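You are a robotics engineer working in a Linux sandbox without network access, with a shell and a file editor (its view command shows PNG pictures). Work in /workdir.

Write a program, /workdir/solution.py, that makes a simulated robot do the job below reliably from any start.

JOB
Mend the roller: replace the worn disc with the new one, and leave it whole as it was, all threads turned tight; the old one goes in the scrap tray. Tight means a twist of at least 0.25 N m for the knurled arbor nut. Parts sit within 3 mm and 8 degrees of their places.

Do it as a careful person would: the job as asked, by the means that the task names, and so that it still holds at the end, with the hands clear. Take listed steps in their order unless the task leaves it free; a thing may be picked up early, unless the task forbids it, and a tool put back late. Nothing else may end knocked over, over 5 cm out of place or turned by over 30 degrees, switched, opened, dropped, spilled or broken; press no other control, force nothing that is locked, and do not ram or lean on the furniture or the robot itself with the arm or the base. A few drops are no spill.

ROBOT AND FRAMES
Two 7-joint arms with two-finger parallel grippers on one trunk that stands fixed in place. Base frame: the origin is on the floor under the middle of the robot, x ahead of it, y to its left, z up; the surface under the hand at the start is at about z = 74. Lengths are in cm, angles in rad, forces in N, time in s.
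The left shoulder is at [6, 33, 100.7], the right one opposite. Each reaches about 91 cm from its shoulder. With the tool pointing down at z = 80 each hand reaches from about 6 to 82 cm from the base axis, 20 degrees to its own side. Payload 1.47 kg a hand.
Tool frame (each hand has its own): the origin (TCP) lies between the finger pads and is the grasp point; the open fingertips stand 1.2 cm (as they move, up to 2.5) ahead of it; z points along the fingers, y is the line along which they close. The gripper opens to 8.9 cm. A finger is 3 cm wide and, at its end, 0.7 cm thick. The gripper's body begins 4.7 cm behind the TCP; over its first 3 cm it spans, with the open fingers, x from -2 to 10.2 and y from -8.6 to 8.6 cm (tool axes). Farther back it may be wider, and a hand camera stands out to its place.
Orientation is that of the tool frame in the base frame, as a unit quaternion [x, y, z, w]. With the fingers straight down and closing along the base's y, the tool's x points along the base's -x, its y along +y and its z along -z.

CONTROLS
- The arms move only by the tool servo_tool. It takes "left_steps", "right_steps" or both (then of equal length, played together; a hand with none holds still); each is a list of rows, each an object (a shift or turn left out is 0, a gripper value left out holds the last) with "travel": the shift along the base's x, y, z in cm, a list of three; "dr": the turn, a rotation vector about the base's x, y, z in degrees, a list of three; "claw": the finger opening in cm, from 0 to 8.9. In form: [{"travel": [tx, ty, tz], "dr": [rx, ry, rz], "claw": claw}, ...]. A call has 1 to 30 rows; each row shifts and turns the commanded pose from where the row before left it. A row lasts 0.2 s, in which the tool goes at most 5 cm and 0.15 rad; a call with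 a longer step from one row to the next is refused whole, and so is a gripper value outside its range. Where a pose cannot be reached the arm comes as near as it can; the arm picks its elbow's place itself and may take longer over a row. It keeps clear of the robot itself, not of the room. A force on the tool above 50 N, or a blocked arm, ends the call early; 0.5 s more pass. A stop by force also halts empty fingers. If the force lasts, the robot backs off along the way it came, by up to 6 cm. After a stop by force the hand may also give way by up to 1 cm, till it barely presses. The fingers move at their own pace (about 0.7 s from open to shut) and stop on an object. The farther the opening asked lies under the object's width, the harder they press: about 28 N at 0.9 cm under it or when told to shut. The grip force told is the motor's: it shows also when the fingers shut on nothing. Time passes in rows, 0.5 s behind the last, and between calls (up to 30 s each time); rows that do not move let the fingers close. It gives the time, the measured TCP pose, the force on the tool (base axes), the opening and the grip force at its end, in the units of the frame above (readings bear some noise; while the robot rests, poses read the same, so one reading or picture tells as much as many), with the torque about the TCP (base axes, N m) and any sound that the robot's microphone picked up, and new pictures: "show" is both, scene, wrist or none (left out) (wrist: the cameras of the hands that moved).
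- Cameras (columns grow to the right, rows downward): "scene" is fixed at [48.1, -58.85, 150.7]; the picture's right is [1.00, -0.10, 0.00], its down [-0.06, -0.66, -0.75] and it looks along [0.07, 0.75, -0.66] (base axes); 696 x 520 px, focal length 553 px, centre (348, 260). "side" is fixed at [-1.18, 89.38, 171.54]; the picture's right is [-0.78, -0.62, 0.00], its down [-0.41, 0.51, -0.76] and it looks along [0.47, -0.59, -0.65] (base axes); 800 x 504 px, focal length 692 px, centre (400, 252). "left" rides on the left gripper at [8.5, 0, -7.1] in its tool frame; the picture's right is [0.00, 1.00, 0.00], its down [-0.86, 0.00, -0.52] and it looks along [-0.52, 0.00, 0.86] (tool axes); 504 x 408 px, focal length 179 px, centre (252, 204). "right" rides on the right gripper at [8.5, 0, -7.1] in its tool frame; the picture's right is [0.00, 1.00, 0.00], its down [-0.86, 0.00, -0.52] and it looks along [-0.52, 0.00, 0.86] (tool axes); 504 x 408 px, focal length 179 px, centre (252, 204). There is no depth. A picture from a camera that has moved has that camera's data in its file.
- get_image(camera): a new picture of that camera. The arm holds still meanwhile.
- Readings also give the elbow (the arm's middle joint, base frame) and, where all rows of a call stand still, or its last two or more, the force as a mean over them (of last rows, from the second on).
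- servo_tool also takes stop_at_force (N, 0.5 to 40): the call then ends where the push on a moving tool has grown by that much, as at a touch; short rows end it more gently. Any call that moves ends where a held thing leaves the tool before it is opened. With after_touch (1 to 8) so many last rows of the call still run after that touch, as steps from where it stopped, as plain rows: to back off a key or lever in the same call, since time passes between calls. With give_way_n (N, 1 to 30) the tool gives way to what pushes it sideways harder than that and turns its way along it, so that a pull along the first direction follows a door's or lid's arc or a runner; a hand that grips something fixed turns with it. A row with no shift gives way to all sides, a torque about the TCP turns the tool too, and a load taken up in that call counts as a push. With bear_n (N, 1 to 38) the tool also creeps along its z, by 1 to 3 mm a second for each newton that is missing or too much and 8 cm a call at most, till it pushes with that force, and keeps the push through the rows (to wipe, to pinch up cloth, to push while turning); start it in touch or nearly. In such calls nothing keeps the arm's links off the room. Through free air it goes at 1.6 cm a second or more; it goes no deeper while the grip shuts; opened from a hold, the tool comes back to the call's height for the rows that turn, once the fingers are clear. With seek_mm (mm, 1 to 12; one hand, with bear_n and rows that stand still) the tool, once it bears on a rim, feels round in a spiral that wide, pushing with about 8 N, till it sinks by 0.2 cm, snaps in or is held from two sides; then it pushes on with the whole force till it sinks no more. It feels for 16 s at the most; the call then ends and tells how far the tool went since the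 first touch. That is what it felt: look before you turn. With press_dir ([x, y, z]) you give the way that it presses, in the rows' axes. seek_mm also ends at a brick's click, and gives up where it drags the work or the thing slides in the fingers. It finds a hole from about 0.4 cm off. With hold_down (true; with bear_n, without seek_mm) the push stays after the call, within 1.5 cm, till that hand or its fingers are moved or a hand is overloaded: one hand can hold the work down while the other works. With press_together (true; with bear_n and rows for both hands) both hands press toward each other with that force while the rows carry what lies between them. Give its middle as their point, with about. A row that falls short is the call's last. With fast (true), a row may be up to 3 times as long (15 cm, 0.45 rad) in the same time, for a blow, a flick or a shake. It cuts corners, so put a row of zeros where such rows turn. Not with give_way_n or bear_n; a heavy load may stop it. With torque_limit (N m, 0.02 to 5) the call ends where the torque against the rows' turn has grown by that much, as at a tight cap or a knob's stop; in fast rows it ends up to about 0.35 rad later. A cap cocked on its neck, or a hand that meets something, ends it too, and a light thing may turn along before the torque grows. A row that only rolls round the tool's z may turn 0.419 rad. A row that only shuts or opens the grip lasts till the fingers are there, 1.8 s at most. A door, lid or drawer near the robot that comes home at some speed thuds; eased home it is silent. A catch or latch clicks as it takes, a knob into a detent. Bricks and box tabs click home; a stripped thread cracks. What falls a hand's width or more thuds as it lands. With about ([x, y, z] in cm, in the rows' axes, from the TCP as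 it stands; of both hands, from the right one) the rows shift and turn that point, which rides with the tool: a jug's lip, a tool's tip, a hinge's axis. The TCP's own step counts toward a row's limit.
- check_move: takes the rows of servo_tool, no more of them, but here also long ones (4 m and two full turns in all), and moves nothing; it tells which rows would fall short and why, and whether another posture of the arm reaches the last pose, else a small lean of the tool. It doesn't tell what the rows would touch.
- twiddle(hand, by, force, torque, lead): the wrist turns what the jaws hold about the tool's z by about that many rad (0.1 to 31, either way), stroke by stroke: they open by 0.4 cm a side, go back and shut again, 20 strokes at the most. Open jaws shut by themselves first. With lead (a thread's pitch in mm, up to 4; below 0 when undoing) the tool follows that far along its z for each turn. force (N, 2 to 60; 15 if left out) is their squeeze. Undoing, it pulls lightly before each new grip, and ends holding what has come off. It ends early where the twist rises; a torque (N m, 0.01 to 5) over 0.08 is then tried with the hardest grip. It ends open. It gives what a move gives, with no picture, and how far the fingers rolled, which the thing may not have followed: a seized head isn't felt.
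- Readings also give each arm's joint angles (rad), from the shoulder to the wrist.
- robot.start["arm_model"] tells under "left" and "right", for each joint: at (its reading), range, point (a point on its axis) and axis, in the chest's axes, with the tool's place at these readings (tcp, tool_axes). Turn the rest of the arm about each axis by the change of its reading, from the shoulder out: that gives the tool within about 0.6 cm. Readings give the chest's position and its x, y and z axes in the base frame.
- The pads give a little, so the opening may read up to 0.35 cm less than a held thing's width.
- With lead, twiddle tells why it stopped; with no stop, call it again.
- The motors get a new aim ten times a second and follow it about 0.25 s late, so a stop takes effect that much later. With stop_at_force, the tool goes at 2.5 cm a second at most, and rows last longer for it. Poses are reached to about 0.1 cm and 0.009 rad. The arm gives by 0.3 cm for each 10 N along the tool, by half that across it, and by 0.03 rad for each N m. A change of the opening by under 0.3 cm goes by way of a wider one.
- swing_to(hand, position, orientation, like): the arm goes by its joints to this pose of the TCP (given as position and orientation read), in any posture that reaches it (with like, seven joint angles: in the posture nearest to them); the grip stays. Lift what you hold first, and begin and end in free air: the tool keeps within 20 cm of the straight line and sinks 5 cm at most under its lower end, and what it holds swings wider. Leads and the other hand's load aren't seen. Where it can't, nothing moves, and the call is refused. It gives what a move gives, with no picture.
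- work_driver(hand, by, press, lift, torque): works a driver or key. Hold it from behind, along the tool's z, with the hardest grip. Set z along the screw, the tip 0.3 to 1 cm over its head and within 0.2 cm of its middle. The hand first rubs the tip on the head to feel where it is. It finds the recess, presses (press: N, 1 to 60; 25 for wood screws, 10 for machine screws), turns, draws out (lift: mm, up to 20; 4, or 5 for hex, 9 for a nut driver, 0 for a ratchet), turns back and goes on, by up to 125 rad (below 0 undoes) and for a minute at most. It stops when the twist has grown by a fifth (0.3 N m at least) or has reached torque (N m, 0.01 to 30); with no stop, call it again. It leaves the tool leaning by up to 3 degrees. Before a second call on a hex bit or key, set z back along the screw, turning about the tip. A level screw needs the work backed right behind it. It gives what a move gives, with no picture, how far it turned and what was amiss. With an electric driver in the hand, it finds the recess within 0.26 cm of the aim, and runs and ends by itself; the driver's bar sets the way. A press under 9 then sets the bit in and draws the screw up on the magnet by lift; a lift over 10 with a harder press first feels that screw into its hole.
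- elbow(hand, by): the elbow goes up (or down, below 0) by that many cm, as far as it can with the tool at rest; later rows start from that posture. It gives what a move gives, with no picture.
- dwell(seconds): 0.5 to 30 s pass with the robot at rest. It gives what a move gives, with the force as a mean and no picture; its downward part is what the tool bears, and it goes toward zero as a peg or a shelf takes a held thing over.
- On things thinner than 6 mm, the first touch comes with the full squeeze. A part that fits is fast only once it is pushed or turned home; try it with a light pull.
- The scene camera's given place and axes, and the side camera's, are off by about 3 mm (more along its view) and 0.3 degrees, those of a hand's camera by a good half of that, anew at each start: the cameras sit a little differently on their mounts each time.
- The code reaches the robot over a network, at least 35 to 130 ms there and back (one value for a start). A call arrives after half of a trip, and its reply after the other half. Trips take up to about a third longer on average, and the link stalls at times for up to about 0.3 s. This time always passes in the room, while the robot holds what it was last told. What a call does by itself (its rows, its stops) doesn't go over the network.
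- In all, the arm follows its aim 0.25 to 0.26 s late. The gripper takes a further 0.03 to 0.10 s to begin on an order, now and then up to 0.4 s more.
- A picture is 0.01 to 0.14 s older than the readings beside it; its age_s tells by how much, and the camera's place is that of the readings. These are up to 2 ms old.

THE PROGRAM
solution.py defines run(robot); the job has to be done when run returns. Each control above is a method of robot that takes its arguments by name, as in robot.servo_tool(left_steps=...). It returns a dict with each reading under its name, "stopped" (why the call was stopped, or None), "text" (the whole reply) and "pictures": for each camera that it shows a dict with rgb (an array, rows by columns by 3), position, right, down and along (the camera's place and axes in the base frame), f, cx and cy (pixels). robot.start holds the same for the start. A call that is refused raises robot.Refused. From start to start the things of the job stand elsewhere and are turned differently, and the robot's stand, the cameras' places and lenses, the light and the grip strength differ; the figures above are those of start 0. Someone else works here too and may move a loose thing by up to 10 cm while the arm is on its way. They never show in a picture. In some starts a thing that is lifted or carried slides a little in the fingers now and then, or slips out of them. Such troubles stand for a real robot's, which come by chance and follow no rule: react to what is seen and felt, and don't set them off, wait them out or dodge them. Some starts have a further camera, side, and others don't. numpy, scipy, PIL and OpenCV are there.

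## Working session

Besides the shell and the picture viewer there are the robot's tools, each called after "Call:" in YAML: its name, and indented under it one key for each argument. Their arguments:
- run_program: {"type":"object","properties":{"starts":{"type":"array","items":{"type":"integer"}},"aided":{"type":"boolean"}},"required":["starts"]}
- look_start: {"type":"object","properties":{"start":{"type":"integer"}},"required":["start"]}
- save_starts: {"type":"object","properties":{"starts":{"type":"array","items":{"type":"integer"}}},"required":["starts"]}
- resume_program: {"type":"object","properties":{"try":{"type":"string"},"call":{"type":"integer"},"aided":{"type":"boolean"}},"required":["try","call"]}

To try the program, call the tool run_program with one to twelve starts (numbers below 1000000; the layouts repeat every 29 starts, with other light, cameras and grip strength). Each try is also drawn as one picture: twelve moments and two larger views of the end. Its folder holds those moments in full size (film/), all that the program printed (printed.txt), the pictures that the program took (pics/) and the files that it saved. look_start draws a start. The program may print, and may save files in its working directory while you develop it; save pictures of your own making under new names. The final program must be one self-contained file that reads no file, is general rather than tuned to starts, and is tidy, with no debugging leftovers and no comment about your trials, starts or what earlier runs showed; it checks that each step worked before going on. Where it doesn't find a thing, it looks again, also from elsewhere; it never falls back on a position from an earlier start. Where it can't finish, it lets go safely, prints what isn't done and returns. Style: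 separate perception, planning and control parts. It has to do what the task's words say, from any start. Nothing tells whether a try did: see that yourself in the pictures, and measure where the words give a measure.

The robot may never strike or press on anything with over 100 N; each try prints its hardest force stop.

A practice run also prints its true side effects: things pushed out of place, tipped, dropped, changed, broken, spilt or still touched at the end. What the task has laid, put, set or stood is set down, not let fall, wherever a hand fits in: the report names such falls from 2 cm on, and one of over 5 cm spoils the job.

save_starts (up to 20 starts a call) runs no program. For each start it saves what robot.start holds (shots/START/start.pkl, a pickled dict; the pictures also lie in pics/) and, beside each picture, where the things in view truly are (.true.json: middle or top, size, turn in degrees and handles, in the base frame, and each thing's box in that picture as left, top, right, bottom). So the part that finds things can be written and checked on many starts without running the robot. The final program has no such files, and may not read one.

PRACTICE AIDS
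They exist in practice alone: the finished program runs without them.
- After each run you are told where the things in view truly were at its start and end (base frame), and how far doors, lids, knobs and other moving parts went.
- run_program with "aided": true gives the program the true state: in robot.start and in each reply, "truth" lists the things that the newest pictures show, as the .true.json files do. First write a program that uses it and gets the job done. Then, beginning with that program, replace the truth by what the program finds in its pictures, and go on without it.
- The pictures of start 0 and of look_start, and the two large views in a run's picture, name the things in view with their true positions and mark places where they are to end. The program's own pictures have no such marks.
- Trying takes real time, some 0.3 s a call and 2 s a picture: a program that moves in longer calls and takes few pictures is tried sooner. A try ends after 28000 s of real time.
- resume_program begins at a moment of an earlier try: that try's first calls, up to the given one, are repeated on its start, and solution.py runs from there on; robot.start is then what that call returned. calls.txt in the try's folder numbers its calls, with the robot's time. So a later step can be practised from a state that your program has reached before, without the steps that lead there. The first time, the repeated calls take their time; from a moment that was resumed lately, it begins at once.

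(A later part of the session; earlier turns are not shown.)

```bash
cd /workdir; ls; wc -l src/*.py; cat src/a_head.py src/b_perception.py
```

```text
build.sh
clean.py
dev
pics
runs
shots
solution.py
src
start0
  119 src/a_head.py
  396 src/b_perception.py
  183 src/c_planning.py
  162 src/d_control.py
  460 src/e_job.py
 1320 total
"""Mend the brush roller.

The nut, the flange and the discs and spacers above the worn disc come off the arbor and
wait on the bench, the worn disc goes into the scrap tray, the new one takes its place, and
the rest goes back in reverse order before the nut is turned tight.

Lengths are in cm, angles in rad, forces in N. The file has four parts: perception
(pictures to poses), planning (poses to hand poses), control (the arms) and the job.
"""
from dataclasses import dataclass, field, replace
from functools import cached_property

import cv2
import numpy as np
from scipy import ndimage, optimize
from scipy.spatial.transform import Rotation

UP = np.array([0.0, 0.0, 1.0])
SIXTH = np.pi / 3


@dataclass(frozen=True)
class Kind:
    """A ring-shaped part. Its frame lies in the middle of its top face, x toward a corner of the bore."""
    name: str
    radius: float       # of the cylinder that the fingers grip
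    wall: float         # height of that cylinder
    height: float       # of the whole part
    extent: float       # radius of the whole part
    grip_depth: float   # how far the fingertips go under the top face
    hexagonal: bool = True


NUT = Kind("nut", 2.0, 2.0, 2.0, 2.0, 1.6, hexagonal=False)
FLANGE = Kind("flange", 2.7, 1.0, 1.0, 2.7, 0.8)
SPACER = Kind("spacer", 2.0, 1.0, 1.0, 2.0, 0.8)
DISC = Kind("disc", 2.0, 1.0, 2.2, 5.0, 0.8)
WORN = Kind("worn disc", 2.0, 1.0, 2.2, 5.0, 0.8)

BENCH_Z = 74.0          # roughly; it is measured before anything is gripped
ARBOR_HEIGHT = 19.0     # the stud's end, flush with the tight nut, over the bench
STUD_LENGTH = 2.1       # from the stud's end down to the hexagon
STUD_RADIUS = 0.6
PITCH_MM = 1.75
THREAD_START = 1.0      # a loose nut rests this far above its tight place
BORE_APOTHEM = 0.975
CHAMFER = 0.07
PLATE_RADIUS, PLATE_HEIGHT = 8.5, 1.5
TRAY_SIDE, TRAY_HEIGHT, TRAY_FLOOR = 16.0, 3.5, 0.4


class Failure(Exception):
    """The job cannot go on."""


class Mishap(Exception):
    """A step went wrong in a way that another look and another try can mend."""


@dataclass(frozen=True)
class Pose:
    R: np.ndarray
    p: np.ndarray

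    @staticmethod
    def level(position, turn=0.0):
        return Pose(spin(turn * UP), np.array(position, float))

    def __matmul__(self, other):
        return Pose(self.R @ other.R, self.R @ other.p + self.p)

    def inverse(self):
        return Pose(self.R.T, -self.R.T @ self.p)

    def apply(self, points):
        return points @ self.R.T + self.p

    def shifted(self, shift):
        return Pose(self.R, self.p + shift)

    def at_height(self, z):
        return self.shifted((z - self.p[2]) * UP)

    @property
    def turn(self):
        """The direction of the x axis, seen from above."""
        return np.arctan2(self.R[1, 0], self.R[0, 0])

    @property
    def tilt(self):
        return np.arccos(min(abs(self.R[2, 2]), 1.0))


def spin(vector):
    return Rotation.from_rotvec(vector).as_matrix()


def spin_vector(matrix):
    return Rotation.from_matrix(matrix).as_rotvec()


def wrap(angle, period=2 * np.pi):
    return (angle + period / 2) % period - period / 2


def length(vector):
    return np.linalg.norm(vector, axis=-1)


def circle(radius, count, z=0.0):
    angles = np.arange(count) * 2 * np.pi / count
    return np.column_stack([radius * np.cos(angles), radius * np.sin(angles), np.full(count, z)])


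def finger_reach(gap):
    """How far the fingertips stand ahead of the TCP at this opening."""
    return np.interp(gap, [0, 2, 3, 4, 5, 6, 7, 8.9], [2.45, 2.55, 2.52, 2.45, 2.33, 2.15, 1.9, 1.25])


# ------------------------------------------------------------------------------ perception

@dataclass
class View:
    """A picture with its camera's pose. For a hand's camera, the last three tell what hides things."""
    picture: dict
    camera: Pose
    balance: np.ndarray
    tool: Pose = None
    gap: float = 0.0
    load_radius: float = 0.0

    @property
    def origin(self):
        return self.camera.p

    @cached_property
    def image(self):
        return cv2.GaussianBlur(np.asarray(self.picture["rgb"], np.float32), (0, 0), 0.5)

    @cached_property
    def colours(self):
        """Brightness, log(red / green) and log(blue / green), all as against the bench."""
        rgb = (cv2.GaussianBlur(self.image, (0, 0), 0.8) + 8) / self.balance
        red, green, blue = np.moveaxis(np.log(rgb), 2, 0)
        return np.dstack([rgb.mean(axis=2), red - green, blue - green]).astype(np.float32)

    @cached_property
    def edges(self):
        return edge_field(self.image)

    def project(self, points):
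        local = (points - self.origin) @ self.camera.R
        centre = np.array([self.picture["cx"], self.picture["cy"]]) - 0.5
        return centre + self.picture["f"] * local[..., :2] / np.maximum(local[..., 2:], 1e-3)

    def sees(self, points):
        """Whether the points lie in the picture and are not behind the hand."""
        pixels = self.project(points)
        rows, columns = self.image.shape[:2]
        seen = np.all((pixels > 2) & (pixels < [columns - 3, rows - 3]), axis=-1)
        if self.tool is None:
            return seen
        to_tool = self.tool.inverse()
        eye = to_tool.apply(self.origin)
        rays = to_tool.apply(points) - eye
        seen &= pixels[..., 1] < 0.8 * rows
        seen &= length(eye[:2] + rays[..., :2] * (2.7 - eye[2]) / np.maximum(rays[..., 2:], 1e-6)) >= self.load_radius
        for x in (1.6, 0.8, 0.0, -0.8, -1.6):
            way = (x - eye[0]) / np.minimum(rays[..., 0], -1e-6)
            side, ahead = np.abs(eye[1] + way * rays[..., 1]) - self.gap / 2, eye[2] + way * rays[..., 2]
            width = np.interp(ahead, [-5.0, -2.0, 0.0, 2.5], [6.0, 3.5, 1.6, 1.0])
            seen &= ~((way < 1) & (ahead < finger_reach(self.gap) + 0.1) & (side > -0.08) & (side < width))
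        return seen

    def colour_at(self, points):
        return sample(self.colours, self.project(points))


def camera_pose(picture):
    axes = np.column_stack([picture["right"], picture["down"], picture["along"]])
    return Pose(Rotation.from_matrix(axes).as_matrix(), np.array(picture["position"], float))


def sample(image, pixels):
    grid = pixels.reshape(len(pixels), -1, 2).astype(np.float32)
    values = cv2.remap(image, grid, None, cv2.INTER_LINEAR, borderMode=cv2.BORDER_REPLICATE)
    return values.reshape(pixels.shape[:-1] + image.shape[2:])


def edge_field(image):
    """Each pixel's edge direction as a doubled angle, of length 1 for a clear edge and 0 for none."""
    scale = 1 / np.sqrt(cv2.GaussianBlur(image.mean(axis=2), (0, 0), 1.5) + 10)[..., None]
    dx, dy = (cv2.Scharr(image, cv2.CV_32F, *order) / 32 * scale for order in ((1, 0), (0, 1)))
    xx, yy, xy = (cv2.GaussianBlur((a * b).sum(axis=2), (0, 0), 0.6) for a, b in ((dx, dx), (dy, dy), (dx, dy)))
    return np.dstack([xx - yy, 2 * xy]) / (xx + yy + 0.4)[..., None]


def doubled(normals):
    x, y = normals[..., 0], normals[..., 1]
    return np.stack([x * x - y * y, 2 * x * y], axis=-1)


def is_red(colour):
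    return (colour[..., 1] > 0.55) & (colour[..., 2] > -0.45)


def is_blue(colour):
    return colour[..., 2] - colour[..., 1] > 0.5


def is_brass(colour):
    warmth = colour[..., 1] - colour[..., 2]
    return (warmth > 0.33) & (colour[..., 2] < -0.2) & (colour[..., 1] < 0.5)


def is_bench(colour):
    return (np.abs(colour[..., 1:]).max(axis=-1) < 0.14) & (colour[..., 0] > 0.6) & (colour[..., 0] < 1.6)


class BenchMap:
    """A grid on the bench, on which the colours of several views are laid together."""
    CELL = 0.5

    def __init__(self, z):
        self.z = z
        self.corner = np.array([15.0, -75.0])
        cells = np.stack(np.meshgrid(np.arange(170), np.arange(300), indexing="ij"), axis=-1)
        self.xy = self.corner + cells * self.CELL

    def points(self, height):
        return np.dstack([self.xy, np.full(self.xy.shape[:2], self.z + height)])

    def marks(self, view, test, height):
        points = self.points(height)
        return test(view.colour_at(points)) & view.sees(points)

    def footprint(self, views, test, heights):
        """Votes for a prism of this colour: for it where all its heights match, against where bench shows."""
        votes = np.zeros(self.xy.shape[:2], np.float32)
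        for view in views:
            votes += np.all([self.marks(view, test, height) for height in heights], axis=0)
            votes -= np.any([self.marks(view, is_bench, height) for height in heights], axis=0)
        return votes

    def mean_over(self, votes, shape, reach):
        """The mean of the votes over a shape laid round each cell."""
        steps = np.arange(-reach, reach + 0.1, self.CELL)
        kernel = shape(*np.meshgrid(steps, steps, indexing="ij")).astype(np.float32)
        return cv2.filter2D(votes, -1, kernel / kernel.sum())

    def ring_mean(self, votes, inner, outer):
        return self.mean_over(votes, lambda x, y: (np.hypot(x, y) >= inner) & (np.hypot(x, y) <= outer), np.ceil(outer))

    def best(self, score):
        index = np.unravel_index(np.argmax(score), score.shape)
        return self.xy[index], score[index]

    def value(self, grid, xy):
        cells = np.moveaxis((xy - self.corner) / self.CELL, -1, 0)
        return ndimage.map_coordinates(grid, cells, order=1, mode="nearest")


def bench_colour(picture):
    """The bench's colour in a picture of the whole work place."""
    view = View(picture, camera_pose(picture), np.ones(3))
    points = BenchMap(BENCH_Z).points(0.0)[40:120:2, 70:230:2]
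    rgb = sample(view.image, view.project(points))[view.sees(points)]
    grey = rgb[(np.ptp(rgb, axis=1) < 0.3 * rgb.max(axis=1)) & (rgb.mean(axis=1) > 40) & (rgb.mean(axis=1) < 150)]
    return (np.median(grey, axis=0) if len(grey) > 20 else np.full(3, 80.0)) + 8


def find_roller(grid, views):
    """The place of the brass stack that stands on a blue plate, or None."""
    stack = grid.ring_mean(grid.footprint(views, is_brass, (5.5, 8.5, 14.0)), 0.0, 4.0)
    blue = sum(grid.marks(view, is_blue, 1.0).astype(np.float32) for view in views)
    plate = grid.ring_mean(blue, 4.0, 6.0)
    xy, score = grid.best(np.minimum(stack, 2 * plate) + 0.3 * (stack + plate))
    return xy if score > 0.6 else None


def find_spare(grid, views, roller):
    """The place of the brass disc that lies on the bench, or None."""
    votes = grid.footprint(views, is_brass, (1.0,))
    score = np.minimum(grid.ring_mean(votes, 2.5, 4.5), -grid.ring_mean(votes, 5.5, 7.0))
    xy, score = grid.best(np.where(length(grid.xy - roller) > 10, score, -9))
    return xy if score > 0.45 else None


def find_tray(grid, views):
    """The pose of the red square tray's floor, or None."""
    votes = grid.footprint(views, is_red, (0.3, TRAY_HEIGHT - 0.3))
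    found = []
    for turn in np.arange(0, np.pi / 2, 0.07):
        def size(x, y, c=np.cos(turn), s=np.sin(turn)):
            return 2 * np.maximum(np.abs(c * x + s * y), np.abs(c * y - s * x))
        inside = grid.mean_over(votes, lambda x, y: size(x, y) <= TRAY_SIDE, 14)
        around = grid.mean_over(votes, lambda x, y: np.abs(size(x, y) - TRAY_SIDE - 1.5) < 1.5, 14)
        found.append(grid.best(np.where(inside > 0.25, inside - 0.4 * around, -9)) + (turn,))
    xy, score, turn = max(found, key=lambda entry: entry[1])
    return Pose.level([*xy, grid.z + TRAY_FLOOR], turn) if score > 0.3 else None


def open_bench(grid, views, things):
    """For each cell, the distance to the bench's edge or to what stands on it, but for the given (xy, radius)."""
    clear = np.any([grid.marks(view, is_bench, 0.0) for view in views if view.tool is not None], axis=0)
    clear |= sum(grid.marks(view, is_bench, 0.0).astype(int) for view in views) >= 2
    for xy, radius in things:
        clear |= length(grid.xy - xy) < radius
    clear = ndimage.binary_opening(clear, iterations=3)
    clear = ~ndimage.binary_opening(~clear, iterations=2)
    return ndimage.distance_transform_edt(np.pad(clear, 1))[1:-1, 1:-1] * grid.CELL


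def rim_outline(radius, z):
    points = circle(radius, 48, z)
    return points, circle(1.0, 48)


def bore_outline(kind, z):
    """Points on the bore's edge, and the directions that lead from the part's face over that edge."""
    if not kind.hexagonal:
        return circle(STUD_RADIUS + CHAMFER, 24, z), -circle(1.0, 24)
    normals = np.repeat(circle(1.0, 6) @ spin(SIXTH / 2 * UP).T, 6, axis=0)
    along = np.tile(np.linspace(-0.38, 0.38, 6), 6)[:, None] * np.cross(UP, normals)
    return BORE_APOTHEM * normals + along + z * UP, -normals


RIM, BORE, LOWER = range(3)


def visible_outline(view, kind, pose):
    """The part's edges that the camera can see: points, their directions outward and their groups."""
    pieces = [(RIM, rim_outline(kind.radius - CHAMFER, 0.0)), (BORE, bore_outline(kind, 0.0))]
    if kind.wall < kind.height:
        pieces.append((LOWER, rim_outline(2.6, -kind.wall)))
    else:
        pieces.append((LOWER, rim_outline(kind.radius, CHAMFER - kind.wall)))
    points = np.vstack([piece[0] for _, piece in pieces])
    outward = np.vstack([piece[1] for _, piece in pieces])
    groups = np.concatenate([np.full(len(piece[0]), group) for group, piece in pieces])
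    rays = pose.inverse().apply(view.origin) - points
    seen = view.sees(pose.apply(points))
    for rise in (0.3, 0.65, 1.0):
        passing = points - rise * rays * points[:, 2:] / rays[:, 2:]
        seen &= (groups != LOWER) | (length(passing[:, :2]) > kind.radius + 0.15 * rise)
    points, outward = pose.apply(points), outward @ pose.R.T
    return points[seen], outward[seen], groups[seen]


def image_normals(view, points, outward, axis):
    pixels = view.project(points)
    along = view.project(points + 0.01 * np.cross(axis, outward)) - pixels
    normals = np.column_stack([along[:, 1], -along[:, 0]]) / length(along)[:, None]
    sign = np.sign(np.sum(normals * (view.project(points + 0.01 * outward) - pixels), axis=1))
    return pixels, normals * sign[:, None]


def nearest_edges(view, pixels, normals, reach):
    """The offset along each normal to the best edge within reach (in pixels), and its weight."""
    step = 0.25
    offsets = np.arange(-reach - 3 * step, reach + 3.5 * step, step)
    line = pixels[:, None] + offsets[None, :, None] * normals[:, None]
    across = (normals[:, ::-1] * [1, -1])[:, None]
    profile = sum(sample(view.image, line + shift * across) for shift in (-1.0, 0.0, 1.0)) / 3
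    slope = ndimage.gaussian_filter1d(profile, 0.45 / step, axis=1, order=1, mode="nearest") / step
    contrast = length(slope) / np.sqrt(profile.mean(axis=(1, 2)) + 10)[:, None]
    before, middle, after = contrast[:, 2:-4], contrast[:, 3:-3], contrast[:, 4:-2]
    clarity = middle ** 2 / (middle ** 2 + 0.6)
    merit = (middle >= before) * (middle > after) * np.sqrt(middle) * np.exp(-(offsets[3:-3] / reach) ** 2)
    best = np.arange(len(pixels)), merit.argmax(axis=1)
    bend = np.minimum(before[best] - 2 * middle[best] + after[best], -1e-9)
    refined = offsets[3:-3][best[1]] + step * np.clip((before[best] - after[best]) / (2 * bend), -1, 1)
    return refined, clarity[best] * (merit[best] > 0)


@dataclass(frozen=True)
class Sighting:
    pose: Pose
    support: float      # near 1 if the picture shows all the edges, near 0 for chance


def fit_part(view, kind, start, height_sd, tilt_sd):
    """Moves the part's outline from `start` onto the picture's edges; the sd's hold it to the start's plane."""
    pose = start
    firmness = 0.25 / np.array([3.0, 3.0, height_sd, tilt_sd, tilt_sd, 1.0, 0.15])
    for reach in (3.0, 2.5, 2.0, 1.5, 1.25, 1.25):
        points, outward, groups = visible_outline(view, kind, pose)
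        if len(points) < 20:
            return Sighting(pose, 0.0)
        pixels, normals = image_normals(view, points, outward, pose.R[:, 2])
        offsets, weights = nearest_edges(view, pixels, normals, reach)
        weights *= np.array([1.0, 1.5, 0.4])[groups]
        slopes = np.column_stack([np.sum((view.project(points + 0.01 * axis) - pixels) * normals, axis=1) / 0.01
                                  for axis in np.eye(3)])
        jacobian = np.column_stack([slopes, np.cross(points - pose.p, slopes), groups != LOWER])
        drift = np.concatenate([pose.p - start.p, spin_vector(pose.R @ start.R.T), [0.0]])
        step = np.zeros(7)
        for _ in range(4):
            trust = 0.3 * weights / (1 + ((offsets - jacobian @ step) / (0.3 * reach)) ** 2)
            step = np.linalg.solve(jacobian.T @ (trust[:, None] * jacobian) + np.diag(firmness ** 2),
                                   jacobian.T @ (trust * offsets) - firmness ** 2 * drift)
        pose = Pose(spin(step[3:6]) @ pose.R, pose.p + step[:3])
    return Sighting(pose, edge_support(view, kind, pose))


def edge_support(view, kind, pose):
    points, outward, groups = visible_outline(view, kind, pose)
    if len(points) < 20:
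        return 0.0
    pixels, normals = image_normals(view, points, outward, pose.R[:, 2])
    match = np.sum(sample(view.edges, pixels) * doubled(normals), axis=1)
    rim, bore, lower = (match[groups == group].sum() / max(np.sum(groups == group), least)
                        for group, least in ((RIM, 28), (BORE, 14), (LOWER, 8)))
    return 0.3 * (rim + bore) + 0.25 * min(rim, bore) + 0.15 * lower


def ring_colours(view, pose, radius, z):
    points = pose.apply(circle(radius, 36, z))
    return view.colour_at(points)[view.sees(points)]


def share(marks):
    return marks.mean() if len(marks) else 0.0


def has_red_hub(view, pose):
    hub = np.vstack([ring_colours(view, pose, 1.55, 0.0), ring_colours(view, pose, 2.25, -1.0)])
    return share(hub[:, 1] > 0.3) > 0.35


def has_colour(view, kind, pose):
    """Whether the part's face, and what lies round it, have the colours of its kind."""
    face, brush = ring_colours(view, pose, kind.radius - 0.45, 0.0), ring_colours(view, pose, 3.4, -1.1)
    blueness = face[:, 2] - face[:, 1]
    if kind is SPACER:
        return share(blueness > 0.05) > 0.3
    if kind is WORN:
        return has_red_hub(view, pose) and share(is_red(brush)) < 0.5
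    if share(blueness > 0.25) > 0.3 or share(face[:, 1] > 0.3) > 0.3:
        return False
    return share(is_brass(brush)) > 0.35 if kind is DISC else share(is_brass(face)) < 0.3


def outline_peaks(view, kind, plane, reach, count):
    """Poses in the given plane, up to `reach` from its origin, where the rim and the bore may lie."""
    cell = np.clip(length(plane.p - view.origin) / view.picture["f"], 0.07, 0.14)
    half = int(kind.radius / cell) + 2
    steps = np.arange(-int(reach / cell) - half, int(reach / cell) + half + 1) * cell
    flat = np.dstack([*np.meshgrid(steps, steps), np.zeros((len(steps), len(steps)))])
    points = plane.apply(flat)
    edges = edge_field(sample(view.image, view.project(points))) * view.sees(points)[..., None]

    def response(outline, outward):
        kernel = np.zeros((2 * half + 1, 2 * half + 1, 2), np.float32)
        columns, rows = (np.round(outline[:, :2] / cell).astype(int) + half).T
        np.add.at(kernel, (rows, columns), doubled(outward) / len(outline))
        return sum(cv2.filter2D(edges[..., i], -1, kernel[..., i]) for i in range(2))

    turns = np.arange(6) * SIXTH / 6 if kind.hexagonal else np.zeros(1)
    outline, outward = bore_outline(kind, 0.0)
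    bores = np.array([response(outline @ spin(turn * UP).T, outward @ spin(turn * UP).T) for turn in turns])
    score = response(*rim_outline(kind.radius - CHAMFER, 0.0)) + bores.max(axis=0)
    score = np.where(length(flat) <= reach, cv2.GaussianBlur(score, (0, 0), 0.7), 0.0)
    peaks = np.argwhere((score == ndimage.maximum_filter(score, int(0.5 / cell) | 1)) & (score > 0.3))
    peaks = sorted(map(tuple, peaks), key=lambda peak: -score[peak])[:count]
    return [plane @ Pose.level(flat[peak], turns[bores[:, peak[0], peak[1]].argmax()]) for peak in peaks]


def find_part(view, kind, plane, reach, height_sd=0.03, tilt_sd=0.005, coloured=True, allowed=lambda pose: True):
    """The best sighting of such a part with its top face about in the given plane, or None."""
    starts = outline_peaks(view, kind, plane, reach, 4 if reach < 4 else 12)
    found = [fit_part(view, kind, start, height_sd, tilt_sd) for start in starts if allowed(start)]
    found = [seen for seen in found if seen.support > 0.42 and (not coloured or has_colour(view, kind, seen.pose))]
    return max(found, key=lambda seen: seen.support, default=None)


def calibrate(views, top):
    """The camera's pose in the tool frame and the nut's place, from views all round that nut; or None."""
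    told = views[0].tool.inverse() @ views[0].camera

    def eye(values):
        return told @ Pose(spin(values[3:6]), values[:3])

    def nut(values):
        return np.append(values[6:], top[2])

    def corrected(view, values):
        return replace(view, camera=view.tool @ eye(values))

    def misfit(values):
        errors = [corrected(view, values).project(nut(values)) - pixel for view, pixel in sights]
        return np.concatenate([*errors, 0.4 * values[:6] / [0.2, 0.2, 0.3, 0.004, 0.004, 0.004]])

    values = np.concatenate([np.zeros(6), top[:2]])
    for reach, height_sd in ((1.8, 0.4), (0.5, 0.15)):
        found = [(view, find_part(corrected(view, values), NUT, Pose.level(nut(values)), reach, height_sd))
                 for view in views]
        sights = [(view, corrected(view, values).project(seen.pose.p)) for view, seen in found if seen]
        if len(sights) < 4:
            return None
        values = optimize.least_squares(misfit, values, loss="soft_l1", f_scale=0.7).x
    return (eye(values), nut(values)) if np.median(np.abs(misfit(values)[:-6])) < 1.0 else None


def find_held(view, kind, grip):
    """The held part's pose in the tool frame, given where it sat before; or None if it is not seen."""
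    before = view.tool @ grip
    free = find_part(view, kind, before, 1.5, height_sd=0.4, tilt_sd=0.1, coloured=False)
    if free is None:
        return None
    firm = fit_part(view, kind, before, 0.01, 0.003)
    lean = length(np.cross(free.pose.R[:, 2], before.R[:, 2]))
    unmoved = length(firm.pose.p - before.p) < 0.08 and lean < 0.04 and firm.support > free.support - 0.08
    seen = Pose(firm.pose.R, (firm.pose.p + before.p) / 2) if unmoved else free.pose
    return view.tool.inverse() @ seen
```

```bash
cd /workdir; cat src/c_planning.py src/d_control.py
```

```text
# -------------------------------------------------------------------------------- planning

SHOULDERS = {"left": np.array([6.0, 33.0, 100.7]), "right": np.array([6.0, -33.0, 100.7])}
ARM_SPAN, WRIST_OUT, WRIST_UP = 64.75, 7.6, 24.7    # shoulder to wrist; wrist to TCP with the fingers down
HOVER = 9.0             # the TCP's height over the bench at which a held part clears the tray
OPEN = 8.9
ON_ARBOR, IN_HAND, ON_BENCH, LOST = "on the arbor", "in the hand", "on the bench", "lost"


def hand_pose(position, heading):
    """Fingers straight down, with the camera's side toward `heading`."""
    return Pose(spin(heading * UP) @ np.diag([1.0, -1.0, -1.0]), np.array(position, float))


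def bearing(side, position):
    """The direction from the shoulder; as a heading, it leaves the wrist in the middle of its range."""
    return np.arctan2(position[1] - SHOULDERS[side][1], position[0] - SHOULDERS[side][0])


def reach_left(side, xy, z):
    """How much farther out than this the hand could go at that height."""
    rise = z + WRIST_UP - SHOULDERS[side][2]
    return np.sqrt(ARM_SPAN ** 2 - rise ** 2) + WRIST_OUT - length(xy[..., :2] - SHOULDERS[side][:2])


def within_reach(side, pose):
    """The pose, drawn toward the shoulder as far as the arm's length makes it necessary."""
    inward = -spin(bearing(side, pose.p) * UP)[:, 0]
    return pose.shifted(inward * max(-reach_left(side, pose.p, pose.p[2]), 0.0))


def rest_pose(side):
    position = [30.0, np.sign(SHOULDERS[side][1]) * 38.0, BENCH_Z + 38.0]
    return hand_pose(position, bearing(side, position))


def survey_poses():
    """Poses high over the bench from which the hands' cameras look across it."""
    for x, y in ((42.0, 12.0), (52.0, 35.0)):
        for side in SHOULDERS:
            position = [x, np.sign(SHOULDERS[side][1]) * y, BENCH_Z + 38.0]
            for offset in (2.2, -2.2):
                yield side, hand_pose(position, bearing(side, position) + offset)


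def grip_height(kind, top):
    """The TCP's height for gripping a part whose top face is at `top`."""
    return top - kind.grip_depth + finger_reach(2 * kind.radius)


@dataclass(eq=False)
class Part:
    kind: Kind
    pose: Pose          # where it was last seen or put
    where: str
    seat: float = None  # the height of its top face in the whole roller


@dataclass
class Layout:
    """What is known of the work place, and where the hands may go in it."""
    arbor: np.ndarray           # the stud's end
    tray: Pose
    parts: list
    grid: BenchMap
    open_map: np.ndarray = None
    blocked: list = field(default_factory=list)
    axis_places: list = field(default_factory=list)
    hexagon_turns: list = field(default_factory=list)

    @property
    def bench(self):
        return self.arbor[2] - ARBOR_HEIGHT

    def nearest_side(self, xy):
        return max(SHOULDERS, key=lambda side: reach_left(side, xy, self.bench))

    def reaches(self, side, xy):
        return reach_left(side, xy, self.bench + HOVER) > 0.7

    @property
    def travel_height(self):
        """The TCP's height at which a held part passes over the stud."""
        heights = self.arbor[2] + np.arange(4.4, 6.05, 0.1)
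        reached = reach_left(self.nearest_side(self.arbor), self.arbor, heights) > 0.05
        return heights[reached].max(initial=heights[0])

    def note_axis(self, pose):
        """Takes in the pose that a part had on the arbor."""
        self.axis_places.append(pose.p[:2])
        self.arbor = np.append(np.median(self.axis_places, axis=0), self.arbor[2])

    @property
    def hexagon_turn(self):
        turns = np.array(self.hexagon_turns)
        middle = min(turns, key=lambda turn: np.abs(wrap(turns - turn, SIXTH)).sum())
        return middle + np.median(wrap(turns - middle, SIXTH))

    def obstacles(self, but):
        """Upright cylinders (x, y, radius, top) for all but the given part."""
        stack = min([part.seat - part.kind.height for part in self.parts if part.seat and part.where != ON_ARBOR],
                    default=self.arbor[2])
        things = [(*self.arbor[:2], PLATE_RADIUS, self.bench + PLATE_HEIGHT),
                  (*self.arbor[:2], DISC.extent + 0.3, stack), (*self.arbor[:2], 1.3, self.arbor[2])]
        things += [(*part.pose.p[:2], part.kind.extent, part.pose.p[2])
                   for part in self.parts if part.where == ON_BENCH and part is not but]
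        rim = circle(1.0, 32)
        rim = self.tray.apply(rim * TRAY_SIDE / 2 / np.abs(rim).max(axis=1, keepdims=True))
        things += [(*xy, 0.6, self.bench + TRAY_HEIGHT) for xy in rim[:, :2]]
        things += [(*xy, 3.0, self.bench + TRAY_HEIGHT) for xy in self.blocked]
        return np.array(things)

    def clearance(self, hand, gap, but):
        """The least room between the boxes round the hand and the things that stand as high as they are."""
        things = self.obstacles(but)
        x, y, _ = hand.inverse().apply(things[:, :3]).T
        least = np.inf
        for back, front, half_width, underside in ((-1.5, 1.5, gap / 2 + 1.2, -2.5), (-2.0, 2.0, gap / 2 + 4.0, 0.5),
                                                   (-2.5, 10.5, 8.6, 4.5), (-7.5, 10.5, 8.6, 9.0)):
            outside = np.column_stack([np.maximum(back - x, x - front), np.abs(y) - half_width])
            room = length(np.maximum(outside, 0.0)) + np.minimum(outside.max(axis=1), 0.0) - things[:, 2]
            least = room[things[:, 3] > hand.p[2] + underside].min(initial=least)
        return least

    def bench_hand(self, side, position, gap, part, attempt=0):
        """The hand's pose at this position that leaves it the most room; later attempts favour other headings."""
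        outline = np.array([[10.5, 6, 0], [10.5, -6, 0], [0, 8.6, 0], [0, -8.6, 0], [-4, 0, 0]])
        favoured = (0.0, 1.3, -1.3, 2.2, -2.2)[attempt % 5]

        def merit(offset):
            hand = hand_pose(position, bearing(side, position) + offset)
            unknown = np.minimum(self.grid.value(self.open_map, hand.apply(outline)[:, :2]), 2.0).mean()
            return min(self.clearance(hand, gap, part), 3.0) + 1.5 * unknown - 0.4 * abs(offset - favoured)

        return hand_pose(position, bearing(side, position) + max(np.linspace(-2.3, 2.3, 23), key=merit))

    def arbor_hand(self, z, offset=0.0):
        return hand_pose([*self.arbor[:2], z], bearing(self.nearest_side(self.arbor), self.arbor) + offset)

    def threading_hand(self, kind, grip, top, shift, twist):
        """The hand's pose that brings the held part, level and in line with the arbor, to the height `top`."""
        turn = (self.arbor_hand(top) @ grip).turn
        if kind.hexagonal:
            turn += wrap(self.hexagon_turn - turn, SIXTH)
        return Pose.level([*(self.arbor[:2] + shift), top], turn + twist) @ grip.inverse()

    def free_spot(self, sides, part):
        """A place on the bench near the roller, with room round it, that all these hands reach."""
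        xy = self.grid.xy
        things = self.obstacles(part)
        room = (length(xy[..., None, :] - things[:, :2]) - things[:, 2]).min(axis=-1)
        distance = length(xy - self.arbor[:2])
        usable = (room > 6.5) & (distance > 16.0) & (length(xy - self.tray.p[:2]) > TRAY_SIDE / 2)
        for side in sides:
            usable &= (reach_left(side, xy, self.bench + HOVER) > 3.0) & (length(xy - SHOULDERS[side][:2]) > 27.0)
        cost = distance + 1.5 * np.maximum(13.0 - self.open_map, 0.0) + 1.5 * np.maximum(10.0 - room, 0.0)
        cost += 1.5 * np.maximum(np.abs(xy[..., 0] - self.arbor[0] + 10.0) - 9.0, 0.0)
        cost += 100 * (self.open_map < part.kind.extent + 1.0)
        if not usable.any():
            raise Failure("there is no free place on the bench")
        return self.grid.best(np.where(usable, -cost, -np.inf))[0]

    def tray_spot(self, side):
        """The place nearest to the tray's middle at which this hand can lay a disc in it, or None."""
        inward = -spin(bearing(side, self.tray.p) * UP)[:, 0]
        shift = inward * max(0.8 - reach_left(side, self.tray.p, self.bench + HOVER), 0.0)
        return (self.tray.p + shift)[:2] if np.abs(shift @ self.tray.R).max() < 1.9 else None

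    def in_tray(self, part):
        offset = self.tray.inverse().apply(part.pose.p)
        return np.abs(offset[:2]).max() < TRAY_SIDE / 2 - 3.0 and offset[2] < TRAY_HEIGHT

    def search_poses(self, part):
        """Poses from which to look for a lost part: over its last place, then all round the roller."""
        ring = self.arbor[:2] + circle(17.0, 8)[:, :2]
        places = sorted(ring, key=lambda xy: length(xy - part.pose.p[:2]))
        for xy, offset in [(part.pose.p[:2], 1.5), (part.pose.p[:2], -1.5)] + [(xy, 0.0) for xy in places]:
            side = self.nearest_side(self.arbor)
            side = side if self.reaches(side, xy) else self.nearest_side(xy)
            pose = within_reach(side, hand_pose([*xy, self.travel_height], bearing(side, xy) + offset))
            if pose.p[0] < self.arbor[0] + 6.0 or self.grid.value(self.open_map, pose.p[None, :2])[0] > 4.0:
                yield side, pose

# --------------------------------------------------------------------------------- control

class Rig:
    """The robot, its newest readings and its fixed cameras."""

    def __init__(self, robot):
        self.robot, self.readings = robot, robot.start
        self.balances = {camera: bench_colour(picture) for camera, picture in robot.start["pictures"].items()}

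    def do(self, control, **arguments):
        try:
            self.readings = getattr(self.robot, control)(**arguments)
        except self.robot.Refused as refusal:
            raise Mishap(f"{control} was refused: {refusal}") from None
        return self.readings["stopped"] or ""

    def picture(self, camera):
        return self.robot.get_image(camera=camera)["pictures"][camera]

    def fixed_views(self, pictures=None):
        cameras = [camera for camera in self.balances if camera not in SHOULDERS]
        pictures = pictures or {camera: self.picture(camera) for camera in cameras}
        return [View(pictures[camera], camera_pose(pictures[camera]), self.balances[camera]) for camera in cameras]


class Arm:
    """One arm with its hand, its camera and the part that it holds."""

    def __init__(self, rig, side):
        self.rig, self.side = rig, side
        start = rig.robot.start
        model = start["arm_model"][side]
        self.wrist_sense = -np.sign(np.dot(model["axis"][-1], model["tool_axes"][2]))
        self.eye = self.pose.inverse() @ camera_pose(start["pictures"][side])
        self.load = None
        self.grip = None    # the load's pose in the tool frame

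    def reading(self, name):
        return np.array(self.rig.readings[f"{self.side}_{name}"], float)

    @property
    def pose(self):
        return Pose(Rotation.from_quat(self.reading("orientation")).as_matrix(), self.reading("position"))

    @property
    def gap(self):
        return float(self.reading("finger_gap"))

    def view(self, picture):
        return View(picture, self.pose @ self.eye, self.rig.balances[self.side], self.pose, self.gap)

    def look(self):
        self.felt_force()
        return self.view(self.rig.picture(self.side))

    def felt_force(self):
        self.rig.do("dwell", seconds=0.5)
        self.check_load()
        return self.reading("force")

    def check_load(self):
        if self.load and self.gap < 2 * self.load.kind.radius - 0.7:
            part = self.let_go(LOST)
            raise Mishap(f"the {part.kind.name} slipped out of the fingers")

    def let_go(self, where):
        part, self.load = self.load, None
        part.pose, part.where = self.pose @ self.grip, where
        return part

    def play(self, rows, **options):
        """Runs the rows; tells whether they ran to their end."""
        for first in range(0, len(rows), 30):
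            stopped = self.rig.do("servo_tool", **{f"{self.side}_steps": rows[first:first + 30]}, **options)
            if self.load and "left the tool" in stopped:
                raise Mishap(f"the {self.let_go(LOST).kind.name} slipped out of the fingers")
            self.check_load()
            if stopped:
                return False
        return True

    def rows_to(self, goal, step, eased):
        """Rows from the measured pose to the goal, rolling the way that keeps the wrist in its range."""
        start = self.pose
        wrist = self.wrist_sense * self.reading("joint angles")[-1]
        swing = wrap(bearing(self.side, goal.p) - bearing(self.side, start.p))
        roll = wrap(wrist + goal.turn - start.turn - swing) - wrist + swing
        lean = spin_vector(spin(-roll * UP) @ goal.R @ start.R.T)
        least = max(length(goal.p - start.p) / step, (abs(roll) + length(lean)) / 0.14, 1.0)
        shares = np.linspace(0.0, 1.0, int(np.ceil(least * (1.5 if eased else 1.0))) + 1)
        if eased:
            shares = shares * shares * (3 - 2 * shares)
        turns = [spin(part * roll * UP) @ spin(part * lean) for part in shares]
        return [{"travel": ((goal.p - start.p) * (after - before)).tolist(),
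                 "dr": np.degrees(spin_vector(turned @ unturned.T)).tolist()}
                for before, after, unturned, turned in zip(shares, shares[1:], turns, turns[1:])]

    def move(self, goal, opening=None):
        """A move through free air."""
        rows = self.rows_to(goal, 3.0 if self.load else 4.5, eased=True)
        if opening is not None:
            rows[0]["claw"] = float(opening)
        if not self.play(rows) or length(self.pose.p - goal.p) > 1.2:
            raise Mishap(f"the {self.side} hand did not get to where it was sent")

    def approach(self, goal, step=0.5, guard=5.0):
        """A slow move that stops at a touch; tells whether it got there."""
        return self.play(self.rows_to(goal, step, eased=False), stop_at_force=guard)

    def lower_to(self, goal):
        if not self.approach(goal) or length(self.pose.p - goal.p) > 0.8:
            raise Mishap(f"the {self.side} hand met something on its way down")

    def settle(self, goal):
        for _ in range(2):
            if length(self.pose.p - goal.p) > 0.04:
                self.approach(goal, step=0.1)

    def rise(self, by):
        self.approach(self.pose.shifted(by * UP), guard=10.0)

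    def feel_down(self, expected, beyond):
        """Lowers the hand past the expected pose till it touches; tells whether it did."""
        if not self.approach(expected.shifted(0.6 * UP), guard=4.0):
            self.rise(0.5)
        return not self.approach(expected.shifted(-beyond * UP), step=0.1, guard=4.0)

    def slide(self, by):
        """Moves a part along the arbor, easing off side loads; tells whether it went all the way."""
        goal, stops = self.pose.p[2] + by, 0
        while abs(goal - self.pose.p[2]) > 0.12 and stops < 3:
            side_load = self.reading("force")[:2]
            ease = np.clip(0.02 * side_load, -0.1, 0.1) * (length(side_load) > 1.5)
            height = self.pose.p[2]
            travel = np.append(ease, np.clip(goal - height, -2.0, 2.0))
            count = int(np.ceil(abs(travel[2]) / 0.3))
            ended = self.play([{"travel": (travel / count).tolist()}] * count, stop_at_force=8.0)
            stops += not ended or abs(self.pose.p[2] - height) < 0.5 * abs(travel[2])
        return abs(goal - self.pose.p[2]) <= 0.12

    def set_fingers(self, opening):
        self.play([{"claw": float(opening)}])

    def take(self, part, pose):
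        """Shuts the fingers on the part, which lies at that pose."""
        self.set_fingers(0.0)
        if abs(self.gap - 2 * part.kind.radius + 0.05) > 0.35:
            self.set_fingers(2 * part.kind.radius + 2.0)
            part.where = LOST
            raise Mishap(f"the fingers did not close on the {part.kind.name}")
        grip = self.pose.inverse() @ pose
        self.load, self.grip, part.where = part, Pose(grip.R, grip.p * [1, 0, 1]), IN_HAND

    def release(self, where):
        part = self.let_go(where)
        self.set_fingers(2 * part.kind.radius + 1.4)

    def twiddle(self, by, torque):
        """Turns the nut, inward for `by` over 0; tells whether the twist rose to the torque."""
        lead = float(np.sign(by)) * PITCH_MM
        return "torque" in self.rig.do("twiddle", hand=self.side, by=by, force=20, torque=torque, lead=lead)
```

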